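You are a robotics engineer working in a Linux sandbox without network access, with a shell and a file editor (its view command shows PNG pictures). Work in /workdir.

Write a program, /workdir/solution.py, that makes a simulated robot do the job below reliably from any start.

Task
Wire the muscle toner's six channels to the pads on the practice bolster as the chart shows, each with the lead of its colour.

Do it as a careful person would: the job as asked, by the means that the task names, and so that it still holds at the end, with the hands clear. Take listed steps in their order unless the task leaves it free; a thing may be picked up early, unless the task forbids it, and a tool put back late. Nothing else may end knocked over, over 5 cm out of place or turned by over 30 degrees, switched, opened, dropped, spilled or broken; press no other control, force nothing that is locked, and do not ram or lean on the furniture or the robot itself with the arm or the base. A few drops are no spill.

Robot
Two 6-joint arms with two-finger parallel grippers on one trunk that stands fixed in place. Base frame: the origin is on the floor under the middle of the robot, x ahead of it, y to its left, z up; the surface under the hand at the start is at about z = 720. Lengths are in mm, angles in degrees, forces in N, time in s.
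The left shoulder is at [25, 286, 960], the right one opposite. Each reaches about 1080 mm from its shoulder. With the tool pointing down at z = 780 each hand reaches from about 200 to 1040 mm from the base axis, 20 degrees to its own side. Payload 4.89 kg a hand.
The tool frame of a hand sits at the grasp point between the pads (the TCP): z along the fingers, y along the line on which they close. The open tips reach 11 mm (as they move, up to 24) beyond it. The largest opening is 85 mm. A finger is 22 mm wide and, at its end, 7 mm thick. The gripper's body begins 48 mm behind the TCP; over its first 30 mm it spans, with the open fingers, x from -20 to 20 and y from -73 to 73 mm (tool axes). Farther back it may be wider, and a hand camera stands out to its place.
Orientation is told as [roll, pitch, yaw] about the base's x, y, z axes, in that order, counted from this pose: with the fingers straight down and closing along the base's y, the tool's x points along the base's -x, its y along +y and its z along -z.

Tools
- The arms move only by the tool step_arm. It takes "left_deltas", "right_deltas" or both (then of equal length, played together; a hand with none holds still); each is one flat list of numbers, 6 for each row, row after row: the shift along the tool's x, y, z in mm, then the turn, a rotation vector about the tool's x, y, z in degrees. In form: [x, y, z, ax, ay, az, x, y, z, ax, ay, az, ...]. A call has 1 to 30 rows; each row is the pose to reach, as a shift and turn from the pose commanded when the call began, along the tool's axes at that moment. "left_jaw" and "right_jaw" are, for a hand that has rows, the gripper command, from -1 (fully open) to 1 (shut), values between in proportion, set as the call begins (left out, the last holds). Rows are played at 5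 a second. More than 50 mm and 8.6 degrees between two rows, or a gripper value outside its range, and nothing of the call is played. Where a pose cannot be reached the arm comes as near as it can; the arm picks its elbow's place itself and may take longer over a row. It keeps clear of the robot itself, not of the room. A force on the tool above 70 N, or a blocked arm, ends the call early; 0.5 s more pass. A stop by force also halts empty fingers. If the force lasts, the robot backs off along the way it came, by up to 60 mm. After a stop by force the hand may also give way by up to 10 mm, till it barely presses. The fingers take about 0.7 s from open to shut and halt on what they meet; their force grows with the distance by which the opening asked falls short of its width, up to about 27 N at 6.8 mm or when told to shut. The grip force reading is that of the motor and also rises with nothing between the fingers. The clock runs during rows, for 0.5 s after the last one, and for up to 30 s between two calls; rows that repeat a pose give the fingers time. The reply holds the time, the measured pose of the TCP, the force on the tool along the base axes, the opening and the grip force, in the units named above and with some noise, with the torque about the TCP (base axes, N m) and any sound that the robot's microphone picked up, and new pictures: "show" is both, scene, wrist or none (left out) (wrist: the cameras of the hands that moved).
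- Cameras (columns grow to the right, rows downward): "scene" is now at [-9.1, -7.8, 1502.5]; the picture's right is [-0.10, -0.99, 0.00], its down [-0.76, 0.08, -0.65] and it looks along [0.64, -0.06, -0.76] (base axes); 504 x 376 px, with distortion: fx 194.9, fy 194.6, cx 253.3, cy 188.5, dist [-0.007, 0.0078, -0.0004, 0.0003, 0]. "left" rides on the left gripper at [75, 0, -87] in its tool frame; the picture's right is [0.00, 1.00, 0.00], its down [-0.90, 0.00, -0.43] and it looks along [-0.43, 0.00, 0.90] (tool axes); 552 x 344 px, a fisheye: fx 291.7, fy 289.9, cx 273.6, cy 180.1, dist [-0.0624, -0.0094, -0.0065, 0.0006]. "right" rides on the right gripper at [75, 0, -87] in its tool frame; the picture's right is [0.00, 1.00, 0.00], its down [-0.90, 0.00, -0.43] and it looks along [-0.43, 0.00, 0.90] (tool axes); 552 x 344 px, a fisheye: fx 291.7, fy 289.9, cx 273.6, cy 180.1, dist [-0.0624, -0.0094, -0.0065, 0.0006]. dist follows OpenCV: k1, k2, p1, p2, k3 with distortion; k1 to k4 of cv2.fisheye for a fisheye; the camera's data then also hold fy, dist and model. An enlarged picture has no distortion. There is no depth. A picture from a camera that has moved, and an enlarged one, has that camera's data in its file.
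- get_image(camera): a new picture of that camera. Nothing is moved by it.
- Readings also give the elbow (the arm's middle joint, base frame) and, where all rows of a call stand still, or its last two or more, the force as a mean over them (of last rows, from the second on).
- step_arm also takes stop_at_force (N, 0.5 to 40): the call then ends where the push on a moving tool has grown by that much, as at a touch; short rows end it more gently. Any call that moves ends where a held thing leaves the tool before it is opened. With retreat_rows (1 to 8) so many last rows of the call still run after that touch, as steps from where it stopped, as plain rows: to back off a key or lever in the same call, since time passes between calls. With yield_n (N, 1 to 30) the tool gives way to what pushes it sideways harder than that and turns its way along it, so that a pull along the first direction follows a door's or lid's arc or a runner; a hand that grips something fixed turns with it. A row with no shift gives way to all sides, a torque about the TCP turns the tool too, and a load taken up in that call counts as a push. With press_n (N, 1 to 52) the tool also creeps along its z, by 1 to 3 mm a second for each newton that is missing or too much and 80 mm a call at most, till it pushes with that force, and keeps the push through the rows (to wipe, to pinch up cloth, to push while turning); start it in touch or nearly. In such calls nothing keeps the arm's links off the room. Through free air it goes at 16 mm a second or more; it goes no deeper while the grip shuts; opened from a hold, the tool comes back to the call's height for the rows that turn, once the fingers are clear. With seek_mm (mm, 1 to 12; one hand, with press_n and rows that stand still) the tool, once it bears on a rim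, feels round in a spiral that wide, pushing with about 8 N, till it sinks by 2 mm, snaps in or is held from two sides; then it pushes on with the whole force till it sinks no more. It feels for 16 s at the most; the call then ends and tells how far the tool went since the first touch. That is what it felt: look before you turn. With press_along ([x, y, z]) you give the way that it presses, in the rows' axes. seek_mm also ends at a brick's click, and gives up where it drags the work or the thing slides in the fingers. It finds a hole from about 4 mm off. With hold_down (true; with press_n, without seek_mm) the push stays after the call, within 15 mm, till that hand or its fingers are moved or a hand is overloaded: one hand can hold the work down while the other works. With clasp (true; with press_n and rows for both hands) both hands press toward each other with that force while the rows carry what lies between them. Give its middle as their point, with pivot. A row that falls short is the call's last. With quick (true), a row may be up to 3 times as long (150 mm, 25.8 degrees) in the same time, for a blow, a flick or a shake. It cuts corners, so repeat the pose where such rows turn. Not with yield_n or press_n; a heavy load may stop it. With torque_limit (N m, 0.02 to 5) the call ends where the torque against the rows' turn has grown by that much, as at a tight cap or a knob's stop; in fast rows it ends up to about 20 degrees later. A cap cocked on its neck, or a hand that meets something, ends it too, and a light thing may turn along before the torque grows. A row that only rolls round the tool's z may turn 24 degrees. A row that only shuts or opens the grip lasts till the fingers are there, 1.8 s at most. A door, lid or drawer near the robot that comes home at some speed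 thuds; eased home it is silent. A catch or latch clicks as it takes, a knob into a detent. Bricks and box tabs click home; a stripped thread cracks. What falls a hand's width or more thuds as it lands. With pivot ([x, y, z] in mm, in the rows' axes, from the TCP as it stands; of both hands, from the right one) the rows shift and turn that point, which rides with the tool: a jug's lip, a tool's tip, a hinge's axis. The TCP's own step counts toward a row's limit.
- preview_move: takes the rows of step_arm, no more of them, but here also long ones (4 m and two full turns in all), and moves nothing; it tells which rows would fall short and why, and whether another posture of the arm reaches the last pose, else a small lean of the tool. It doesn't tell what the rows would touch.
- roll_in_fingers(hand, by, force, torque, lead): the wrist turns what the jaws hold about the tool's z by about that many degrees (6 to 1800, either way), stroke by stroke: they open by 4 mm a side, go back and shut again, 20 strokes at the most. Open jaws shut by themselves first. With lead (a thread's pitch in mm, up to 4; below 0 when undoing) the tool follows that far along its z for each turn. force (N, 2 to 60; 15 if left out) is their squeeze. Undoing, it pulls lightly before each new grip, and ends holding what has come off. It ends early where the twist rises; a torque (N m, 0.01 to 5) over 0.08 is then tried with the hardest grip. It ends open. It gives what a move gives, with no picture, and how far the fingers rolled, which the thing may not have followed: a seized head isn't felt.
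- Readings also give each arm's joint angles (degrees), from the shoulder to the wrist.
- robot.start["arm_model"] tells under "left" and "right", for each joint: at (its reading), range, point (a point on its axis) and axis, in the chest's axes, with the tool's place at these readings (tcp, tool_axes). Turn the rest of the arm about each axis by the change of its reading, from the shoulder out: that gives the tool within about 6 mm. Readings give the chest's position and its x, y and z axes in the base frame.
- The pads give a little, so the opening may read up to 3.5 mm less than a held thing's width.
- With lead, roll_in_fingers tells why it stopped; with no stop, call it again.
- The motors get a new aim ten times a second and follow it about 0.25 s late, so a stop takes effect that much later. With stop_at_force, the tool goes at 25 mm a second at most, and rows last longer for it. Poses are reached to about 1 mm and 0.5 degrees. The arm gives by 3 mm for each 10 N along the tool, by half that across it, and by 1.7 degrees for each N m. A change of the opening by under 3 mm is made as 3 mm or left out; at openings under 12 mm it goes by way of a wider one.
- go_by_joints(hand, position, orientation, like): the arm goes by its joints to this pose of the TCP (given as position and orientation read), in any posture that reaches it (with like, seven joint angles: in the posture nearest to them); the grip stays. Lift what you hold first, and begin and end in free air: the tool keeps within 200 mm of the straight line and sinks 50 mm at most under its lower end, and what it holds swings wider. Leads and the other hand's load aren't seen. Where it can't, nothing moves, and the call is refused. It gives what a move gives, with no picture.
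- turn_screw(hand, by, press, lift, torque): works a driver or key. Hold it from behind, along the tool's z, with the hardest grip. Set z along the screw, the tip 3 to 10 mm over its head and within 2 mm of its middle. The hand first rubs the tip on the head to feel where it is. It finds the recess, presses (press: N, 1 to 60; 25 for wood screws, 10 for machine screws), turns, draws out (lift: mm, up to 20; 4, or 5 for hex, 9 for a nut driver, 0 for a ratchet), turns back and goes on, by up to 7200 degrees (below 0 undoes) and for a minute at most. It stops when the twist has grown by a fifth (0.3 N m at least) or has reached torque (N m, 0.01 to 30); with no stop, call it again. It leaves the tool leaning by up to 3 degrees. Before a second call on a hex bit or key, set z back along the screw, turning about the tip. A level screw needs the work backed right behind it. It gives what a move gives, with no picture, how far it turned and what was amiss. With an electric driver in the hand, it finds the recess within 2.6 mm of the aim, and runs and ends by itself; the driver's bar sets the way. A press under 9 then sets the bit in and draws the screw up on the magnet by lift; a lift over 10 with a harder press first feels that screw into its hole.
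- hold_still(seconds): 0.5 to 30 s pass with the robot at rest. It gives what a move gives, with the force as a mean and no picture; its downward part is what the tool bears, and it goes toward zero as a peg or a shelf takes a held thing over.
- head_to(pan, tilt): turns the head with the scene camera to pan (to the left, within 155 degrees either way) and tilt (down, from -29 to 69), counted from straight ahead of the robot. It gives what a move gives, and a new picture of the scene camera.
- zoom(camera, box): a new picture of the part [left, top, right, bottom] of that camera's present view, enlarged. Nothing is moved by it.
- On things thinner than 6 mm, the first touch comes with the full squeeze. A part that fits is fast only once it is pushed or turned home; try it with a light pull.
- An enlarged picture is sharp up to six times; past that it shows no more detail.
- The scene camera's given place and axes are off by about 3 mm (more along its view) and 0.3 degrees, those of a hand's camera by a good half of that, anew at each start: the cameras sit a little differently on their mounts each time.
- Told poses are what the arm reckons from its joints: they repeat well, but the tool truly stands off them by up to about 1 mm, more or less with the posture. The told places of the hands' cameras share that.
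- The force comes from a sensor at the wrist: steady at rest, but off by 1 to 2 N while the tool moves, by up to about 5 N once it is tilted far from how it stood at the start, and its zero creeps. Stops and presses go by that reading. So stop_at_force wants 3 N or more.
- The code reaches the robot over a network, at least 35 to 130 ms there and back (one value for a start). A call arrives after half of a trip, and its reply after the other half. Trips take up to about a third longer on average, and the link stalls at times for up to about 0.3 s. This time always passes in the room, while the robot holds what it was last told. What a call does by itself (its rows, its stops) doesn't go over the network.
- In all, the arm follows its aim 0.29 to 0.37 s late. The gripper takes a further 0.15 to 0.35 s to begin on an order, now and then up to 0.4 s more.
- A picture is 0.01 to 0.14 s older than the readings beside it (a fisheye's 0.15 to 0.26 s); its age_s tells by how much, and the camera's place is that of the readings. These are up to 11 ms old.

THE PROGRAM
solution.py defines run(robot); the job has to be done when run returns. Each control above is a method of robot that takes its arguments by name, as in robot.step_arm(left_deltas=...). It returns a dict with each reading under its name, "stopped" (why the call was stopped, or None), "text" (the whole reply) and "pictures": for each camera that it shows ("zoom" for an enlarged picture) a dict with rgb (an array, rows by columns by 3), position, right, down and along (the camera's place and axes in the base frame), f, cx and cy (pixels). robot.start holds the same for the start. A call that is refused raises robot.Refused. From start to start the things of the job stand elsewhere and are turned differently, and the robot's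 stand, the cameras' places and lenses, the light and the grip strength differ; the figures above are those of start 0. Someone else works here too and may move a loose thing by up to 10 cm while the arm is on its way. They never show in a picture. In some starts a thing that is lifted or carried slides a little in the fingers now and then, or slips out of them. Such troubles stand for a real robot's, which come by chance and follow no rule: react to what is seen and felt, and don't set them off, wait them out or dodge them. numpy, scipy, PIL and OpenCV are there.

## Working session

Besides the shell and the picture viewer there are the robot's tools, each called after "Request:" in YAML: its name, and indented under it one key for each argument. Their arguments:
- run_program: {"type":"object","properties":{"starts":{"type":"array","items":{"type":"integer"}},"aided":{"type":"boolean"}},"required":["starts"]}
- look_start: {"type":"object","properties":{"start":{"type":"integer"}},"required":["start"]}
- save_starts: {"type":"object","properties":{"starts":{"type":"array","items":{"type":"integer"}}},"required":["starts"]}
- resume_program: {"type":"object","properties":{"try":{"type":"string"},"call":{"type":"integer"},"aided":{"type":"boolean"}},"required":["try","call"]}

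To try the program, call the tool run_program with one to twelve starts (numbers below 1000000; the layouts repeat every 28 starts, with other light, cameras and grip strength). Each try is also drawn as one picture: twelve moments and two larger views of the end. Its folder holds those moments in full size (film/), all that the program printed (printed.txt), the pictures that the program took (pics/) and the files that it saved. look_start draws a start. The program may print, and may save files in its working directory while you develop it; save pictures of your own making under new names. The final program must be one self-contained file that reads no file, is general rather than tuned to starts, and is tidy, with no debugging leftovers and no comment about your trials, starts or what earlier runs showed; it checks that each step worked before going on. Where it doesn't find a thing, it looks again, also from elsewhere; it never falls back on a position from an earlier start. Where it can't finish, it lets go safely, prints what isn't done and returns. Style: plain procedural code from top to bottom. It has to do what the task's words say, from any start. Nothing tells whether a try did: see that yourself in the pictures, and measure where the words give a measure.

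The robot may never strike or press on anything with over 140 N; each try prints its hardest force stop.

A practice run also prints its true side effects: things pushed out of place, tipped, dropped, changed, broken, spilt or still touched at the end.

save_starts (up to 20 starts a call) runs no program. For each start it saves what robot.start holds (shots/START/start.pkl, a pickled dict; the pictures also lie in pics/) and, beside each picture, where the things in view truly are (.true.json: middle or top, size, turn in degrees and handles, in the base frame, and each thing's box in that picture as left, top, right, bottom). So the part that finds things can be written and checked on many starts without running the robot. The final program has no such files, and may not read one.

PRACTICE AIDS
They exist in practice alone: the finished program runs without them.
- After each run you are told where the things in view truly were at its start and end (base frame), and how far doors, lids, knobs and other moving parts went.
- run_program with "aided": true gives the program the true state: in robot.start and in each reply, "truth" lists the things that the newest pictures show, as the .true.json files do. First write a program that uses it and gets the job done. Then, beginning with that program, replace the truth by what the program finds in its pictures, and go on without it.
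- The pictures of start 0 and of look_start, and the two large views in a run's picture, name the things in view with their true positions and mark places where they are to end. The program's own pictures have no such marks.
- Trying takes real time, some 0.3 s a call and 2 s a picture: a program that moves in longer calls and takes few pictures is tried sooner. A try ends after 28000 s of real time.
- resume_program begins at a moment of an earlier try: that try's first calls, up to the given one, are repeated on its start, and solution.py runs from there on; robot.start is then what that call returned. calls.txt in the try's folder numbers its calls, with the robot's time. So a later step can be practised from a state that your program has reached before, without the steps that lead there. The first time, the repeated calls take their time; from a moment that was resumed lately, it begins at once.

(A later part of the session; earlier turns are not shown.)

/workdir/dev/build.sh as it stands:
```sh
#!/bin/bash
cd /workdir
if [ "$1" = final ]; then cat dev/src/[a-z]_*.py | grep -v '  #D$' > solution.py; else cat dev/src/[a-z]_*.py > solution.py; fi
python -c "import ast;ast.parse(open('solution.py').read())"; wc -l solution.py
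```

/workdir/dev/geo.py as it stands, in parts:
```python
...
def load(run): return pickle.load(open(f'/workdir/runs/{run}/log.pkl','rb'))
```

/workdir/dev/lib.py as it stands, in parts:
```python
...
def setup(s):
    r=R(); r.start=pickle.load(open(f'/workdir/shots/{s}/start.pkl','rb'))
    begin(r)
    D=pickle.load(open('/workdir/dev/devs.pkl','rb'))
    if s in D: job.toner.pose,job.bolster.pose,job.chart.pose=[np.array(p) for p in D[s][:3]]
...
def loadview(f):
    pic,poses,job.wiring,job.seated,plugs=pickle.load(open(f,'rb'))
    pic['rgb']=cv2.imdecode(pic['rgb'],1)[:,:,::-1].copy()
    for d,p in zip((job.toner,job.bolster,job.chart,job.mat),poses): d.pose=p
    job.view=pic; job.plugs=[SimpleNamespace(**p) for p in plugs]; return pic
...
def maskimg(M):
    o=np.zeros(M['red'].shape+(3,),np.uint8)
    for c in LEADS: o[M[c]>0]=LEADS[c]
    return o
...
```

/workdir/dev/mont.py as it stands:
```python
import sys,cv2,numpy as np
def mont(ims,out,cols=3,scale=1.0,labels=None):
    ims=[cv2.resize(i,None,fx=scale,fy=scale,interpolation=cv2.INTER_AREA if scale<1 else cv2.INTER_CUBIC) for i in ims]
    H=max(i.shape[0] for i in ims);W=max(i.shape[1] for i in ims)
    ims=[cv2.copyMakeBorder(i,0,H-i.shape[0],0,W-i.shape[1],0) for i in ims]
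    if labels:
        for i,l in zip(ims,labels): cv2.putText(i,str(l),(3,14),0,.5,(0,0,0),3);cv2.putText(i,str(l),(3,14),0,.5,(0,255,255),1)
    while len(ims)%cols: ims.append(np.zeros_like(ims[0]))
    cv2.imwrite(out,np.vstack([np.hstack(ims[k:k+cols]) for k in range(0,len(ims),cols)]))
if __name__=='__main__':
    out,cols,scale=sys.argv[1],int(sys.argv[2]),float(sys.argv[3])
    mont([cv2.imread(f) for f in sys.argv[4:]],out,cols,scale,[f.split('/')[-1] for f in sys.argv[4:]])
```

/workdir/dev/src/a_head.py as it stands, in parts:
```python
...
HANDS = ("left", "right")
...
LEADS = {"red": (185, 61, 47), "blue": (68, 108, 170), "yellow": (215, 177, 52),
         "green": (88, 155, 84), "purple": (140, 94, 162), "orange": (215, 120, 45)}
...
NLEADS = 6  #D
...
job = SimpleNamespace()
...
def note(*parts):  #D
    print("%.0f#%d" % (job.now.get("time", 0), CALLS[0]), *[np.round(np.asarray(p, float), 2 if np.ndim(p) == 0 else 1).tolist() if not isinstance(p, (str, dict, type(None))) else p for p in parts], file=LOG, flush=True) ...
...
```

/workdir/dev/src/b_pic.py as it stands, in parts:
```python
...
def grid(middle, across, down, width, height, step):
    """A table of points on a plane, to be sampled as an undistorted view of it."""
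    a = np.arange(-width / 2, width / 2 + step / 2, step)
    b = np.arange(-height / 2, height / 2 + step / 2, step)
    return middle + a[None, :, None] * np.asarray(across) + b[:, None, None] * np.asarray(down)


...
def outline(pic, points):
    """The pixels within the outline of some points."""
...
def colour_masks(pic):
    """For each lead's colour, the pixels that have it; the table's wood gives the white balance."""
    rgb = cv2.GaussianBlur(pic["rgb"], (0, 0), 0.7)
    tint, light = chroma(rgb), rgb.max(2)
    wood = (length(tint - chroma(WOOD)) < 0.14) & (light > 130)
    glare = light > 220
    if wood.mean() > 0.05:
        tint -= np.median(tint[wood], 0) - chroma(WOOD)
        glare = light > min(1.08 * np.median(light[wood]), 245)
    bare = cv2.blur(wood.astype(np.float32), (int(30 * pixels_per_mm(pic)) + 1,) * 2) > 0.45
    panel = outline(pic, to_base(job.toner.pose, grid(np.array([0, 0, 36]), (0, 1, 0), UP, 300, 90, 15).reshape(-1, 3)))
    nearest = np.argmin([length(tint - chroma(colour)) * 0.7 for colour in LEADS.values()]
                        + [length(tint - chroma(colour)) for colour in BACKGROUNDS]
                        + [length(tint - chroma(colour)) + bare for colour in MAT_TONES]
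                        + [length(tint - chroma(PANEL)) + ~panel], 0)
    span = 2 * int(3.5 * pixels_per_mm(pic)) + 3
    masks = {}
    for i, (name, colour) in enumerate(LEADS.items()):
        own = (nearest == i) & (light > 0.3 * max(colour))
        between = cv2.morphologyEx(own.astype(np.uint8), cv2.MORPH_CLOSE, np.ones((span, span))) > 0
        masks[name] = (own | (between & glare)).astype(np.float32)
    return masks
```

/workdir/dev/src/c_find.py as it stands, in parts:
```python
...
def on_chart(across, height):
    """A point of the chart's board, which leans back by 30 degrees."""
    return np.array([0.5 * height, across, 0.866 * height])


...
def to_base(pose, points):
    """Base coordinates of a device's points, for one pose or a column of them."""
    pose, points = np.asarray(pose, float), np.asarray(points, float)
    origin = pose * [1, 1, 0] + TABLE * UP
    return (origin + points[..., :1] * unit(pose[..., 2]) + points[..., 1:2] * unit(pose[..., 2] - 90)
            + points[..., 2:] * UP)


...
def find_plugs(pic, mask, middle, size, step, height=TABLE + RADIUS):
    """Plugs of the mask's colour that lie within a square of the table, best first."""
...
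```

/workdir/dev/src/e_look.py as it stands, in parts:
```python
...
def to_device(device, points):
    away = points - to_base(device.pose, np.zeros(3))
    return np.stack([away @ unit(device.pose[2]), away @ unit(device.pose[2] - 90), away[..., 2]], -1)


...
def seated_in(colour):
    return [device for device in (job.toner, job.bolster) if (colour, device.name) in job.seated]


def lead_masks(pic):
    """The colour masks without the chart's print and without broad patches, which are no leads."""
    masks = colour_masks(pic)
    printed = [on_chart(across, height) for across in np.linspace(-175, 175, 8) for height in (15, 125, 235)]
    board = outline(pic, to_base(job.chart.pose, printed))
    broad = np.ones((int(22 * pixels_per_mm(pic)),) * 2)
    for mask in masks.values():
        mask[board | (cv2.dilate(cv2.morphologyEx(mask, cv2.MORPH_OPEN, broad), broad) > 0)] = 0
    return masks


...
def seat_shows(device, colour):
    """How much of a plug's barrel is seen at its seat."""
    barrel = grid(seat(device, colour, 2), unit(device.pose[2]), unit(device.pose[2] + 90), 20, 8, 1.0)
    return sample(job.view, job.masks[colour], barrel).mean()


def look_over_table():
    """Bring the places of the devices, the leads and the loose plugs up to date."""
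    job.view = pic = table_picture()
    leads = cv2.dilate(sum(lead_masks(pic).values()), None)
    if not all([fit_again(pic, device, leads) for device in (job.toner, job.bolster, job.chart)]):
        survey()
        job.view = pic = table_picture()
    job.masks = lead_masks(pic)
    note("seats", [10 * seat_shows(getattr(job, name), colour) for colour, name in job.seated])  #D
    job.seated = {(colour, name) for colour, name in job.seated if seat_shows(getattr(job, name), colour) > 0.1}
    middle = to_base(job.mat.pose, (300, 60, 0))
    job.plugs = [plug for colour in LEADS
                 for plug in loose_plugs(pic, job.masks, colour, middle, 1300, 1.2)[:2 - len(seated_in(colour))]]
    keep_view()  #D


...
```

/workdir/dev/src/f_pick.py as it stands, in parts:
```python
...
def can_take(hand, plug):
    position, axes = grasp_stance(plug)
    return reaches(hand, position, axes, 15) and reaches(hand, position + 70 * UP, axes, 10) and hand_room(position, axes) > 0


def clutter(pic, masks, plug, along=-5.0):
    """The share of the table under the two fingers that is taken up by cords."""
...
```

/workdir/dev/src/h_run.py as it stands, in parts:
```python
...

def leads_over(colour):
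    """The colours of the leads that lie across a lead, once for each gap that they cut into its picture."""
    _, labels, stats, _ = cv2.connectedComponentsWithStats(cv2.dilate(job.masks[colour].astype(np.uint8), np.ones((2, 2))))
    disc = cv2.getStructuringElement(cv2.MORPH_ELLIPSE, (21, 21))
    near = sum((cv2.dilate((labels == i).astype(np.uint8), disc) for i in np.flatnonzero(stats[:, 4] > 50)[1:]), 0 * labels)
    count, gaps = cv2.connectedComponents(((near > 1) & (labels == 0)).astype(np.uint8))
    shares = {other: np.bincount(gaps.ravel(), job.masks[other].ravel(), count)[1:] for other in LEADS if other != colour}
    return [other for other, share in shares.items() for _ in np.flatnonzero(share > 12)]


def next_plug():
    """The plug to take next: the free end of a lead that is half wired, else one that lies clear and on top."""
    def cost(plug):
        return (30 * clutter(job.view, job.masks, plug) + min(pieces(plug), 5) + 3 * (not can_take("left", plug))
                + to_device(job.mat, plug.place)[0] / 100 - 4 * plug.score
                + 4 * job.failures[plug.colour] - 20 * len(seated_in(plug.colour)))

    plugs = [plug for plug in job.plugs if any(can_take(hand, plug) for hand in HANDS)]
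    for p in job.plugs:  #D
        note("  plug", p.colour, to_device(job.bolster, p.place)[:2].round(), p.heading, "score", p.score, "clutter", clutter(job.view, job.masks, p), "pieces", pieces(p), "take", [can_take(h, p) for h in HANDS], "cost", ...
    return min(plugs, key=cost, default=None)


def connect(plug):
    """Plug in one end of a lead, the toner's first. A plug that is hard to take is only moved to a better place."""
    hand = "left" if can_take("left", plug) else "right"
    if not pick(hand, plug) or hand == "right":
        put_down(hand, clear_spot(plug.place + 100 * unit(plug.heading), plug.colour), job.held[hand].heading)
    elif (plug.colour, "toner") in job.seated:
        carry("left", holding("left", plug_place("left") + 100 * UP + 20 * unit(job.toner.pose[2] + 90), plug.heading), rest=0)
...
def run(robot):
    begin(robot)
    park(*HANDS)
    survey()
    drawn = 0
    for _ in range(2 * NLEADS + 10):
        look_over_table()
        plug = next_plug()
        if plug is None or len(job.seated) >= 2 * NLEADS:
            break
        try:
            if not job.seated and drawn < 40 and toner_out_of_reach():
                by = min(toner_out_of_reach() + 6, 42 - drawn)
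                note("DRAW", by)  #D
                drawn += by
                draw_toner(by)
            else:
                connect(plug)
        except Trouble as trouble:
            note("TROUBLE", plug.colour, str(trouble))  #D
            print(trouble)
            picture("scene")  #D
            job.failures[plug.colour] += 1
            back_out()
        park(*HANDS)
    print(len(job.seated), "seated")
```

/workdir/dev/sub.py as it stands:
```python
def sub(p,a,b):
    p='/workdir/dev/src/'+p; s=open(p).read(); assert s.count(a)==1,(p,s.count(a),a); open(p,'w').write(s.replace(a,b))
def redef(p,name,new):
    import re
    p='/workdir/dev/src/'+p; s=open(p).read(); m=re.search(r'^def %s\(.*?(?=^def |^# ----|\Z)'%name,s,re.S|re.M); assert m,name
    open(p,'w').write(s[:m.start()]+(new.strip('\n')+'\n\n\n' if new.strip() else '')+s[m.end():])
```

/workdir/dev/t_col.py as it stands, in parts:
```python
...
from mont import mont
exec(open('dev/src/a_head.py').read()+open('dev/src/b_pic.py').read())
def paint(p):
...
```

View /workdir/v/a.png

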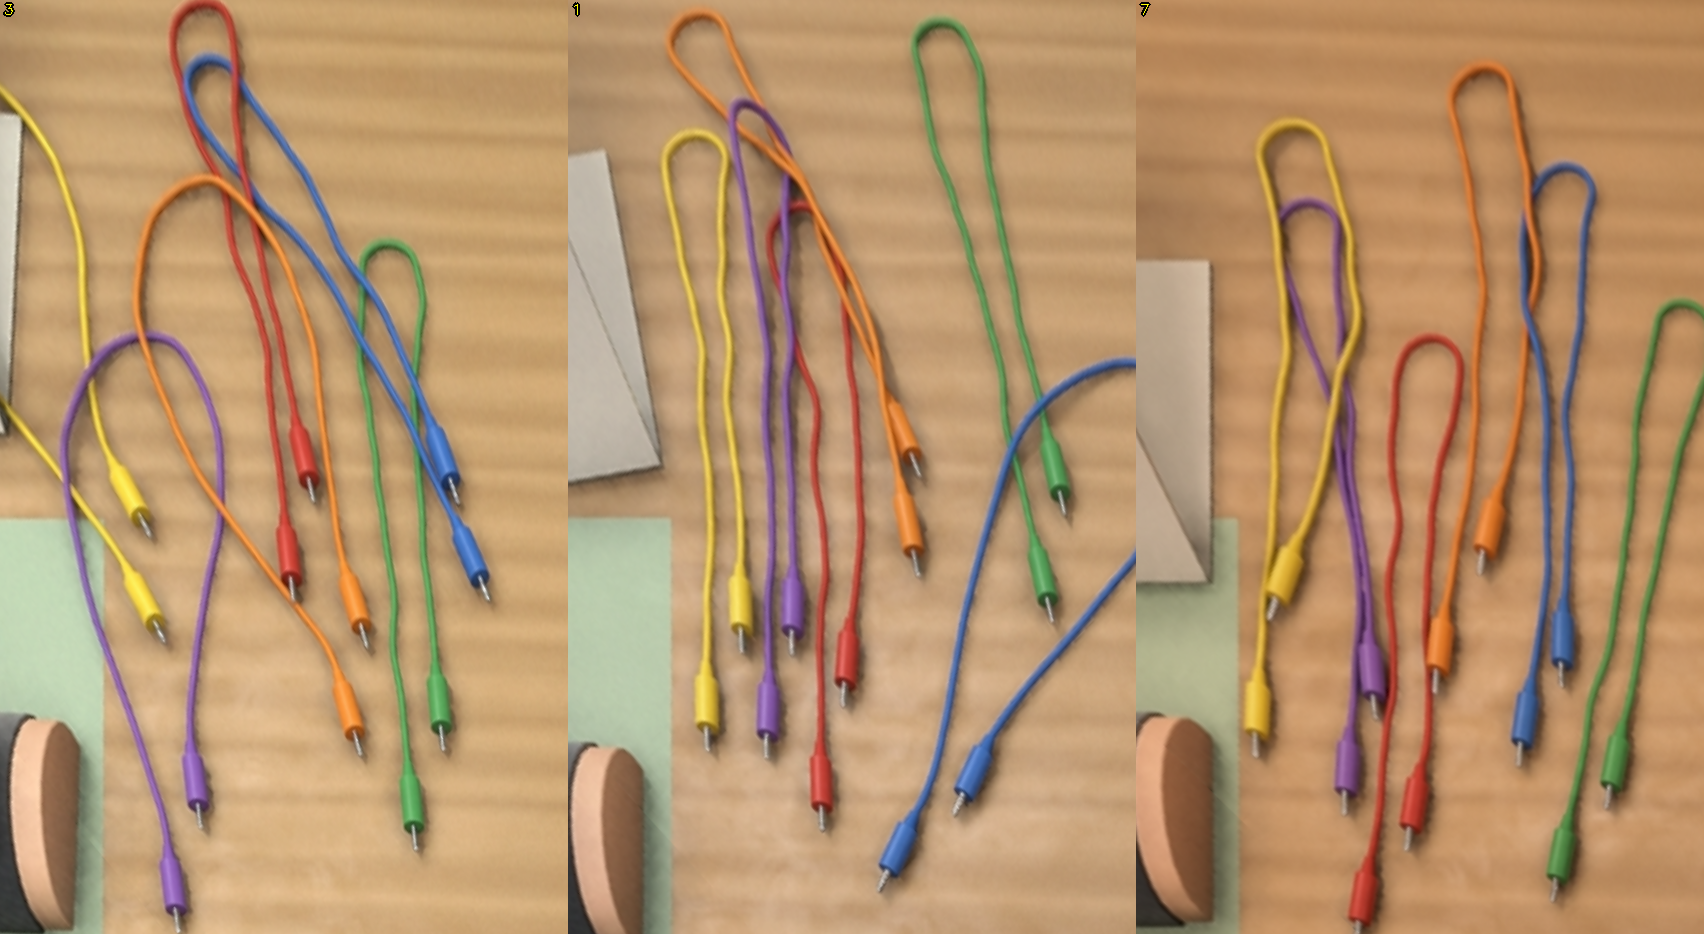

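```bash
cd /workdir; python - <<'E'
exec(open('dev/sub.py').read())
sub('e_look.py','''    job.masks = lead_masks(pic)
''','''    table = outline(pic, to_base(job.mat.pose, grid(np.array([400, -20, 0]), (1, 0, 0), (0, 1, 0), 1000, 1400, 100)))
    hidden = outline(pic, to_base(job.toner.pose, grid(np.array([300, -265, 50]), (1, 0, 0), (0, 1, 0), 600, 800, 100)))
    job.masks = {colour: mask * (table & ~hidden) for colour, mask in lead_masks(pic).items()}
''')
sub('b_pic.py','UP, 300, 90, 15).reshape(-1, 3)))','UP, 300, 90, 15)))')
redef('h_run.py','leads_over','''
def pieces(colour):
    """The pieces into which a lead's picture is cut by the cords that lie across it."""
    _, labels, stats, _ = cv2.connectedComponentsWithStats(cv2.dilate(job.masks[colour].astype(np.uint8), np.ones((2, 2))))
    return [(labels == i).astype(np.uint8) for i in np.flatnonzero(stats[:, 4] > 70) if i > 0]


def leads_across(colour):
    """The colours of the leads that are seen in the gaps between a lead's pieces."""
    gaps = sum(cv2.dilate(piece, np.ones((17, 17))) for piece in pieces(colour)) > 1
    return [other for other in LEADS if other != colour and (job.masks[other] * gaps).sum() > 12]
''')
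redef('h_run.py','next_plug','''
def next_plug():
    """The plug to take next: a half-wired lead's, unless a loose lead lies on that; else one that lies clear and on top."""
    half_wired = [colour for colour in LEADS if len(seated_in(colour)) == 1]
    in_the_way = [other for colour in half_wired for other in leads_across(colour) if not seated_in(other)]
    cuts = {colour: min(len(pieces(colour)), 5) for colour in LEADS}

    def cost(plug):
        return (30 * clutter(job.view, job.masks, plug) + cuts[plug.colour] + 3 * (not can_take("left", plug))
                + to_device(job.mat, plug.place)[0] / 100 - 4 * plug.score + 8 * job.failures[plug.colour]
                - 20 * (plug.colour in half_wired) - 35 * (plug.colour in in_the_way))

    plugs = [plug for plug in job.plugs if any(can_take(hand, plug) for hand in HANDS)]
    for p in job.plugs:  #D
        note("  plug", p.colour, to_device(job.bolster, p.place)[:2].round(), p.heading, "score", p.score, "clutter", clutter(job.view, job.masks, p), "pieces", cuts[p.colour], "take", [can_take(h, p) for h in HANDS], "cost", cost(p))  #D
    if in_the_way:  #D
        note("IN THE WAY", *in_the_way)  #D
    return min(plugs, key=cost, default=None)
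''')
sub('h_run.py','2 * NLEADS + 10','2 * NLEADS + 8')
E
cat > dev/x.py <<'E'
exec(open('/workdir/dev/lib.py').read())
setup(1)
for r in ['023_start8','023_start3','023_start1','023_start7']:
  for f in sorted(glob.glob(f'/workdir/runs/{r}/view_*.pkl'))[:12]:
    pic=loadview(f)
    table = outline(pic, to_base(job.mat.pose, grid(np.array([400, -20, 0]), (1, 0, 0), (0, 1, 0), 1000, 1400, 100)))
    hidden = outline(pic, to_base(job.toner.pose, grid(np.array([300, -265, 50]), (1, 0, 0), (0, 1, 0), 600, 800, 100)))
    job.masks = {colour: mask * (table & ~hidden) for colour, mask in lead_masks(pic).items()}
    h=[c for c in LEADS if len(seated_in(c))==1]
    print(r,f[-7:-4],[len(pieces(c)) for c in LEADS],{c:leads_across(c) for c in h}, min([seat_shows(getattr(job,n),c) for c,n in job.seated],default=1))
E
python dev/x.py; dev/build.sh
```

```text
023_start8 012 [4, 2, 1, 3, 4, 7] {} 1
023_start8 056 [3, 2, 2, 3, 4, 5] {'yellow': []} 1.0
023_start8 091 [3, 2, 2, 3, 4, 5] {} 1.0
023_start8 137 [3, 1, 3, 2, 3, 3] {'green': ['blue']} 1.0
023_start8 188 [3, 1, 5, 3, 3, 3] {'green': ['blue']} 1.0
023_start8 200 [3, 1, 5, 3, 3, 4] {'green': ['blue']} 1.0
023_start8 212 [3, 1, 6, 3, 3, 4] {'green': ['blue']} 1.0
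023_start8 224 [3, 1, 5, 3, 3, 3] {'green': ['blue']} 1.0
023_start8 236 [3, 1, 4, 3, 3, 4] {'green': ['blue']} 1.0
023_start8 291 [2, 3, 7, 5, 1, 3] {'green': ['red', 'blue']} 1.0
023_start8 334 [3, 3, 8, 5, 1, 3] {'green': ['red', 'blue'], 'purple': []} 1.0
023_start8 373 [5, 3, 7, 5, 1, 3] {'green': ['red', 'blue']} 1.0
023_start3 012 [3, 2, 4, 4, 5, 4] {} 1
023_start3 060 [3, 2, 2, 4, 4, 3] {'purple': ['blue']} 1.0
023_start3 101 [3, 2, 2, 4, 4, 3] {} 1.0
023_start3 148 [1, 2, 2, 4, 7, 5] {'orange': ['purple']} 1.0
023_start3 187 [1, 2, 2, 3, 7, 3] {} 0.99995863
023_start3 234 [1, 2, 2, 2, 7, 3] {'green': []} 1.0
023_start3 274 [1, 2, 2, 1, 7, 4] {} 1.0
023_start3 299 [1, 1, 2, 1, 6, 4] {} 1.0
023_start3 344 [1, 1, 2, 5, 8, 4] {'red': []} 1.0
023_start3 385 [1, 1, 2, 5, 8, 5] {} 0.999783
023_start3 408 [1, 1, 2, 5, 9, 5] {} 0.99985534
023_start3 454 [4, 1, 2, 6, 8, 5] {'blue': []} 0.9997675
023_start1 012 [4, 1, 1, 3, 4, 3] {} 1
023_start1 053 [4, 1, 1, 1, 2, 3] {'blue': []} 1.0
023_start1 094 [4, 1, 1, 1, 2, 3] {} 1.0
023_start1 133 [4, 2, 4, 1, 2, 3] {'yellow': ['blue']} 1.0
023_start1 172 [4, 2, 3, 1, 2, 3] {} 1.0
023_start1 216 [4, 3, 6, 1, 2, 3] {'green': []} 1.0
023_start1 257 [4, 2, 3, 1, 2, 3] {} 1.0
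023_start1 304 [3, 4, 4, 4, 1, 3] {'purple': []} 1.0
023_start1 345 [4, 2, 4, 2, 3, 3] {} 1.0
023_start1 393 [1, 2, 6, 5, 4, 4] {'red': []} 1.0
023_start1 456 [1, 4, 6, 5, 6, 4] {'red': []} 1.0
023_start1 497 [3, 6, 5, 7, 5, 3] {} 1.0
023_start7 012 [2, 2, 3, 1, 8, 3] {} 1
023_start7 026 [2, 2, 2, 1, 8, 3] {} 1
023_start7 040 [2, 2, 3, 1, 7, 3] {} 1
023_start7 085 [1, 2, 2, 1, 11, 3] {'green': []} 1.0
023_start7 127 [1, 2, 2, 1, 10, 3] {} 1.0
023_start7 173 [1, 2, 2, 4, 13, 3] {'red': []} 1.0
023_start7 213 [1, 2, 2, 3, 10, 3] {} 1.0
023_start7 253 [5, 2, 2, 3, 8, 3] {'orange': []} 1.0
023_start7 294 [3, 2, 2, 4, 5, 5] {} 1.0
023_start7 337 [6, 1, 2, 5, 3, 5] {'blue': []} 1.0
023_start7 380 [3, 1, 2, 4, 4, 7] {} 1.0
023_start7 418 [6, 3, 1, 4, 1, 4] {'purple': []} 1.0
1144 solution.py
```

```bash
cd /workdir; cat > dev/x.py <<'E'
exec(open('/workdir/dev/lib.py').read())
setup(1); ims=[]
for r,n in [('023_start7',85),('023_start3',60)]:
    pic=loadview(f'/workdir/runs/{r}/view_{n:03d}.pkl')
    table = outline(pic, to_base(job.mat.pose, grid(np.array([400, -20, 0]), (1, 0, 0), (0, 1, 0), 1000, 1400, 100)))
    hidden = outline(pic, to_base(job.toner.pose, grid(np.array([300, -265, 50]), (1, 0, 0), (0, 1, 0), 600, 800, 100)))
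    job.masks = {colour: mask * (table & ~hidden) for colour, mask in lead_masks(pic).items()}
    m=maskimg(job.masks); m[~(table&~hidden)]=60
    ims+= [cv2.resize(x[:,:,::-1],None,fx=.5,fy=.5,interpolation=cv2.INTER_AREA) for x in (pic['rgb'],m)]
h=min(i.shape[0] for i in ims); w=min(i.shape[1] for i in ims)
mont([i[:h,:w].copy() for i in ims],'/workdir/v/a.png',2,1,['']*4)
E
python dev/x.py
```

```text
(no output)
```

View /workdir/v/a.png

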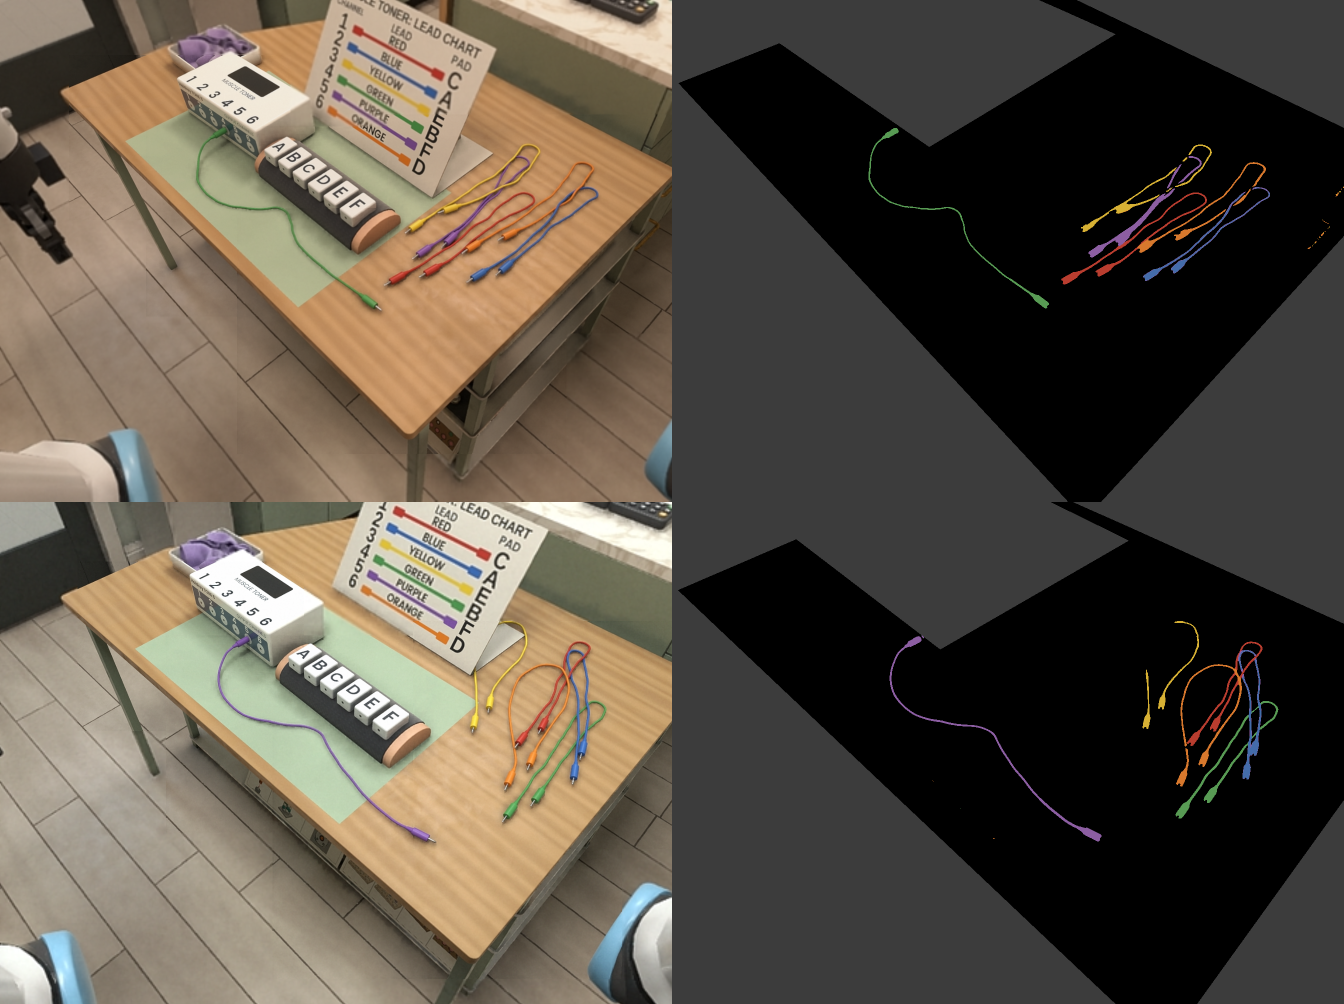

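```bash
cd /workdir; cat >> dev/x.py <<'E'
    print(pic['rgb'].shape)
    for c in ('purple','orange','yellow'):
        print(c,[(np.argwhere(p).mean(0).round().tolist()[::-1],int(p.sum())) for p in pieces(c)])
E
python dev/x.py; grep -n 'def pieces' -A4 dev/src/*.py
```

```text
dev/src/h_run.py:3:def pieces(colour):
dev/src/h_run.py-4-    """The pieces into which a lead's picture is cut by the cords that lie across it."""
dev/src/h_run.py-5-    _, labels, stats, _ = cv2.connectedComponentsWithStats(cv2.dilate(job.masks[colour].astype(np.uint8), np.ones((2, 2))))
dev/src/h_run.py-6-    return [(labels == i).astype(np.uint8) for i in np.flatnonzero(stats[:, 4] > 70) if i > 0]
dev/src/h_run.py-7-  File "/workdir/dev/x.py", line 12
    print(pic['rgb'].shape)
IndentationError: unexpected indent
```

```bash
cd /workdir; cat > dev/x.py <<'E'
exec(open('/workdir/dev/lib.py').read())
setup(1); ims=[]
for r,n in [('023_start7',85),('023_start3',60)]:
    pic=loadview(f'/workdir/runs/{r}/view_{n:03d}.pkl')
    table = outline(pic, to_base(job.mat.pose, grid(np.array([400, -20, 0]), (1, 0, 0), (0, 1, 0), 1000, 1400, 100)))
    hidden = outline(pic, to_base(job.toner.pose, grid(np.array([300, -265, 50]), (1, 0, 0), (0, 1, 0), 600, 800, 100)))
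    job.masks = {colour: mask * (table & ~hidden) for colour, mask in lead_masks(pic).items()}
    print(pic['rgb'].shape)
    for c in ('purple','orange','yellow'):
        print(c,[(np.argwhere(p).mean(0).round().tolist()[::-1],int(p.sum())) for p in pieces(c)])
E
python dev/x.py
```

```text
(1003, 1345, 3)
purple [([1040.0, 338.0], 463), ([1003.0, 354.0], 311), ([1179.0, 379.0], 145), ([916.0, 455.0], 2588), ([1123.0, 408.0], 284), ([1115.0, 450.0], 808), ([1093.0, 447.0], 103), ([1069.0, 469.0], 130), ([1011.0, 516.0], 204), ([1009.0, 532.0], 119), ([964.0, 552.0], 88)]
orange [([1054.0, 421.0], 2116), ([1141.0, 397.0], 267), ([1046.0, 456.0], 848)]
yellow [([1050.0, 328.0], 761), ([907.0, 410.0], 2011)]
(1059, 1420, 3)
purple [([636.0, 493.0], 4296), ([1137.0, 305.0], 121), ([1161.0, 302.0], 81), ([1146.0, 359.0], 130)]
orange [([1389.0, 296.0], 97), ([1076.0, 421.0], 2606), ([1024.0, 540.0], 722)]
yellow [([1012.0, 333.0], 1289), ([951.0, 408.0], 771)]
```

```bash
cd /workdir; python - <<'E'
exec(open('dev/sub.py').read())
redef('h_run.py','pieces','''
def cord_core(colour):
    """A lead's mask without the thin fringes in which other leads blend into its colour."""
    return cv2.morphologyEx(job.masks[colour], cv2.MORPH_OPEN, cv2.getStructuringElement(cv2.MORPH_CROSS, (3, 3)))


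def pieces(colour):
    """The pieces into which a lead's picture is cut by the cords that lie across it."""
    _, labels = cv2.connectedComponents(cv2.dilate(job.masks[colour].astype(np.uint8), np.ones((2, 2))))
    sizes = np.bincount(labels.ravel(), cord_core(colour).ravel())
    return [(labels == i).astype(np.uint8) for i in np.flatnonzero(sizes > 50)]
''')
sub('h_run.py','(job.masks[other] * gaps).sum() > 12','(cord_core(other) * gaps).sum() > 8')
sub('e_look.py','''    table = outline(pic, to_base(job.mat.pose, grid(np.array([400, -20, 0]), (1, 0, 0), (0, 1, 0), 1000, 1400, 100)))
    hidden = outline(pic, to_base(job.toner.pose, grid(np.array([300, -265, 50]), (1, 0, 0), (0, 1, 0), 600, 800, 100)))
    job.masks = {colour: mask * (table & ~hidden) for colour, mask in lead_masks(pic).items()}
''','''    job.masks = lead_masks(pic)
''')
sub('e_look.py','''    """The colour masks without the chart's print and without broad patches, which are no leads."""
    masks = colour_masks(pic)
    printed = [on_chart(across, height) for across in np.linspace(-175, 175, 8) for height in (15, 125, 235)]
    board = outline(pic, to_base(job.chart.pose, printed))
''','''    """The colour masks without what is no lead: the room, the chart's print, things behind the toner, broad patches."""
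    def patch(device, middle, down, width, height):
        return outline(pic, to_base(device.pose, grid(np.asarray(middle), (0, 1, 0), down, width, height, 20)))

    masks = colour_masks(pic)
    other = (~patch(job.mat, (400, -20, 0), (1, 0, 0), 1400, 1000) | patch(job.toner, (300, -265, 50), (1, 0, 0), 800, 600)
             | patch(job.chart, on_chart(0, 125), on_chart(0, 1), 360, 220))
''')
sub('e_look.py','mask[board |','mask[other |')
E
cat > dev/x.py <<'E'
exec(open('/workdir/dev/lib.py').read())
setup(3); loadview('/workdir/runs/023_start3/view_454.pkl')
p=pickle.load(open('/workdir/runs/024_start3/p.pkl','rb'))
M=lead_masks(p)
print([(q.place,q.heading,q.score) for q in find_plugs(p,M['blue'],np.array([526,18,726.]),300,0.7)])
for r in ['023_start8','023_start3','023_start1','023_start7']:
  for f in sorted(glob.glob(f'/workdir/runs/{r}/view_*.pkl'))[:8]:
    pic=loadview(f)
    job.masks = lead_masks(pic)
    h=[c for c in LEADS if len(seated_in(c))==1]
    print(r,f[-7:-4],[len(pieces(c)) for c in LEADS],{c:leads_across(c) for c in h}, min([seat_shows(getattr(job,n),c) for c,n in job.seated],default=1))
E
python dev/x.py; dev/build.sh
```

```text
[(array([526.4,  20.5, 726. ]), np.float64(-120.0), np.float32(0.9074516))]
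023_start8 012 [4, 2, 1, 3, 3, 4] {} 1
023_start8 056 [3, 2, 2, 3, 3, 5] {'yellow': []} 1.0
023_start8 091 [3, 2, 2, 3, 3, 4] {} 1.0
023_start8 137 [3, 1, 3, 2, 3, 3] {'green': ['blue']} 1.0
023_start8 188 [3, 1, 3, 3, 3, 3] {'green': ['blue']} 1.0
023_start8 200 [3, 1, 3, 3, 3, 4] {'green': ['blue']} 1.0
023_start8 212 [3, 1, 3, 3, 3, 3] {'green': ['blue']} 1.0
023_start8 224 [3, 1, 3, 3, 3, 3] {'green': ['blue']} 1.0
023_start3 012 [3, 2, 4, 3, 3, 4] {} 1
023_start3 060 [3, 2, 2, 3, 1, 2] {'purple': []} 1.0
023_start3 101 [3, 2, 2, 3, 1, 3] {} 1.0
023_start3 148 [1, 2, 2, 3, 4, 2] {'orange': []} 1.0
023_start3 187 [1, 2, 2, 3, 4, 2] {} 0.99995863
023_start3 234 [1, 2, 2, 2, 4, 3] {'green': []} 1.0
023_start3 274 [1, 2, 2, 1, 6, 4] {} 1.0
023_start3 299 [1, 1, 2, 1, 6, 4] {} 1.0
023_start1 012 [4, 1, 1, 3, 2, 3] {} 1
023_start1 053 [4, 1, 1, 1, 2, 3] {'blue': []} 1.0
023_start1 094 [4, 1, 1, 1, 2, 3] {} 1.0
023_start1 133 [4, 2, 3, 1, 2, 3] {'yellow': ['blue']} 1.0
023_start1 172 [4, 2, 3, 1, 2, 3] {} 1.0
023_start1 216 [4, 3, 5, 1, 2, 3] {'green': []} 1.0
023_start1 257 [4, 2, 3, 1, 2, 3] {} 1.0
023_start1 304 [3, 4, 4, 4, 1, 3] {'purple': []} 1.0
023_start7 012 [2, 2, 2, 1, 3, 3] {} 1
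023_start7 026 [2, 2, 2, 1, 3, 3] {} 1
023_start7 040 [2, 2, 2, 1, 3, 3] {} 1
023_start7 085 [1, 2, 2, 1, 3, 3] {'green': []} 1.0
023_start7 127 [1, 2, 2, 1, 3, 3] {} 1.0
023_start7 173 [1, 2, 2, 4, 3, 3] {'red': []} 1.0
023_start7 213 [1, 2, 2, 3, 3, 3] {} 1.0
023_start7 253 [4, 2, 2, 3, 3, 3] {'orange': []} 1.0
1151 solution.py
```

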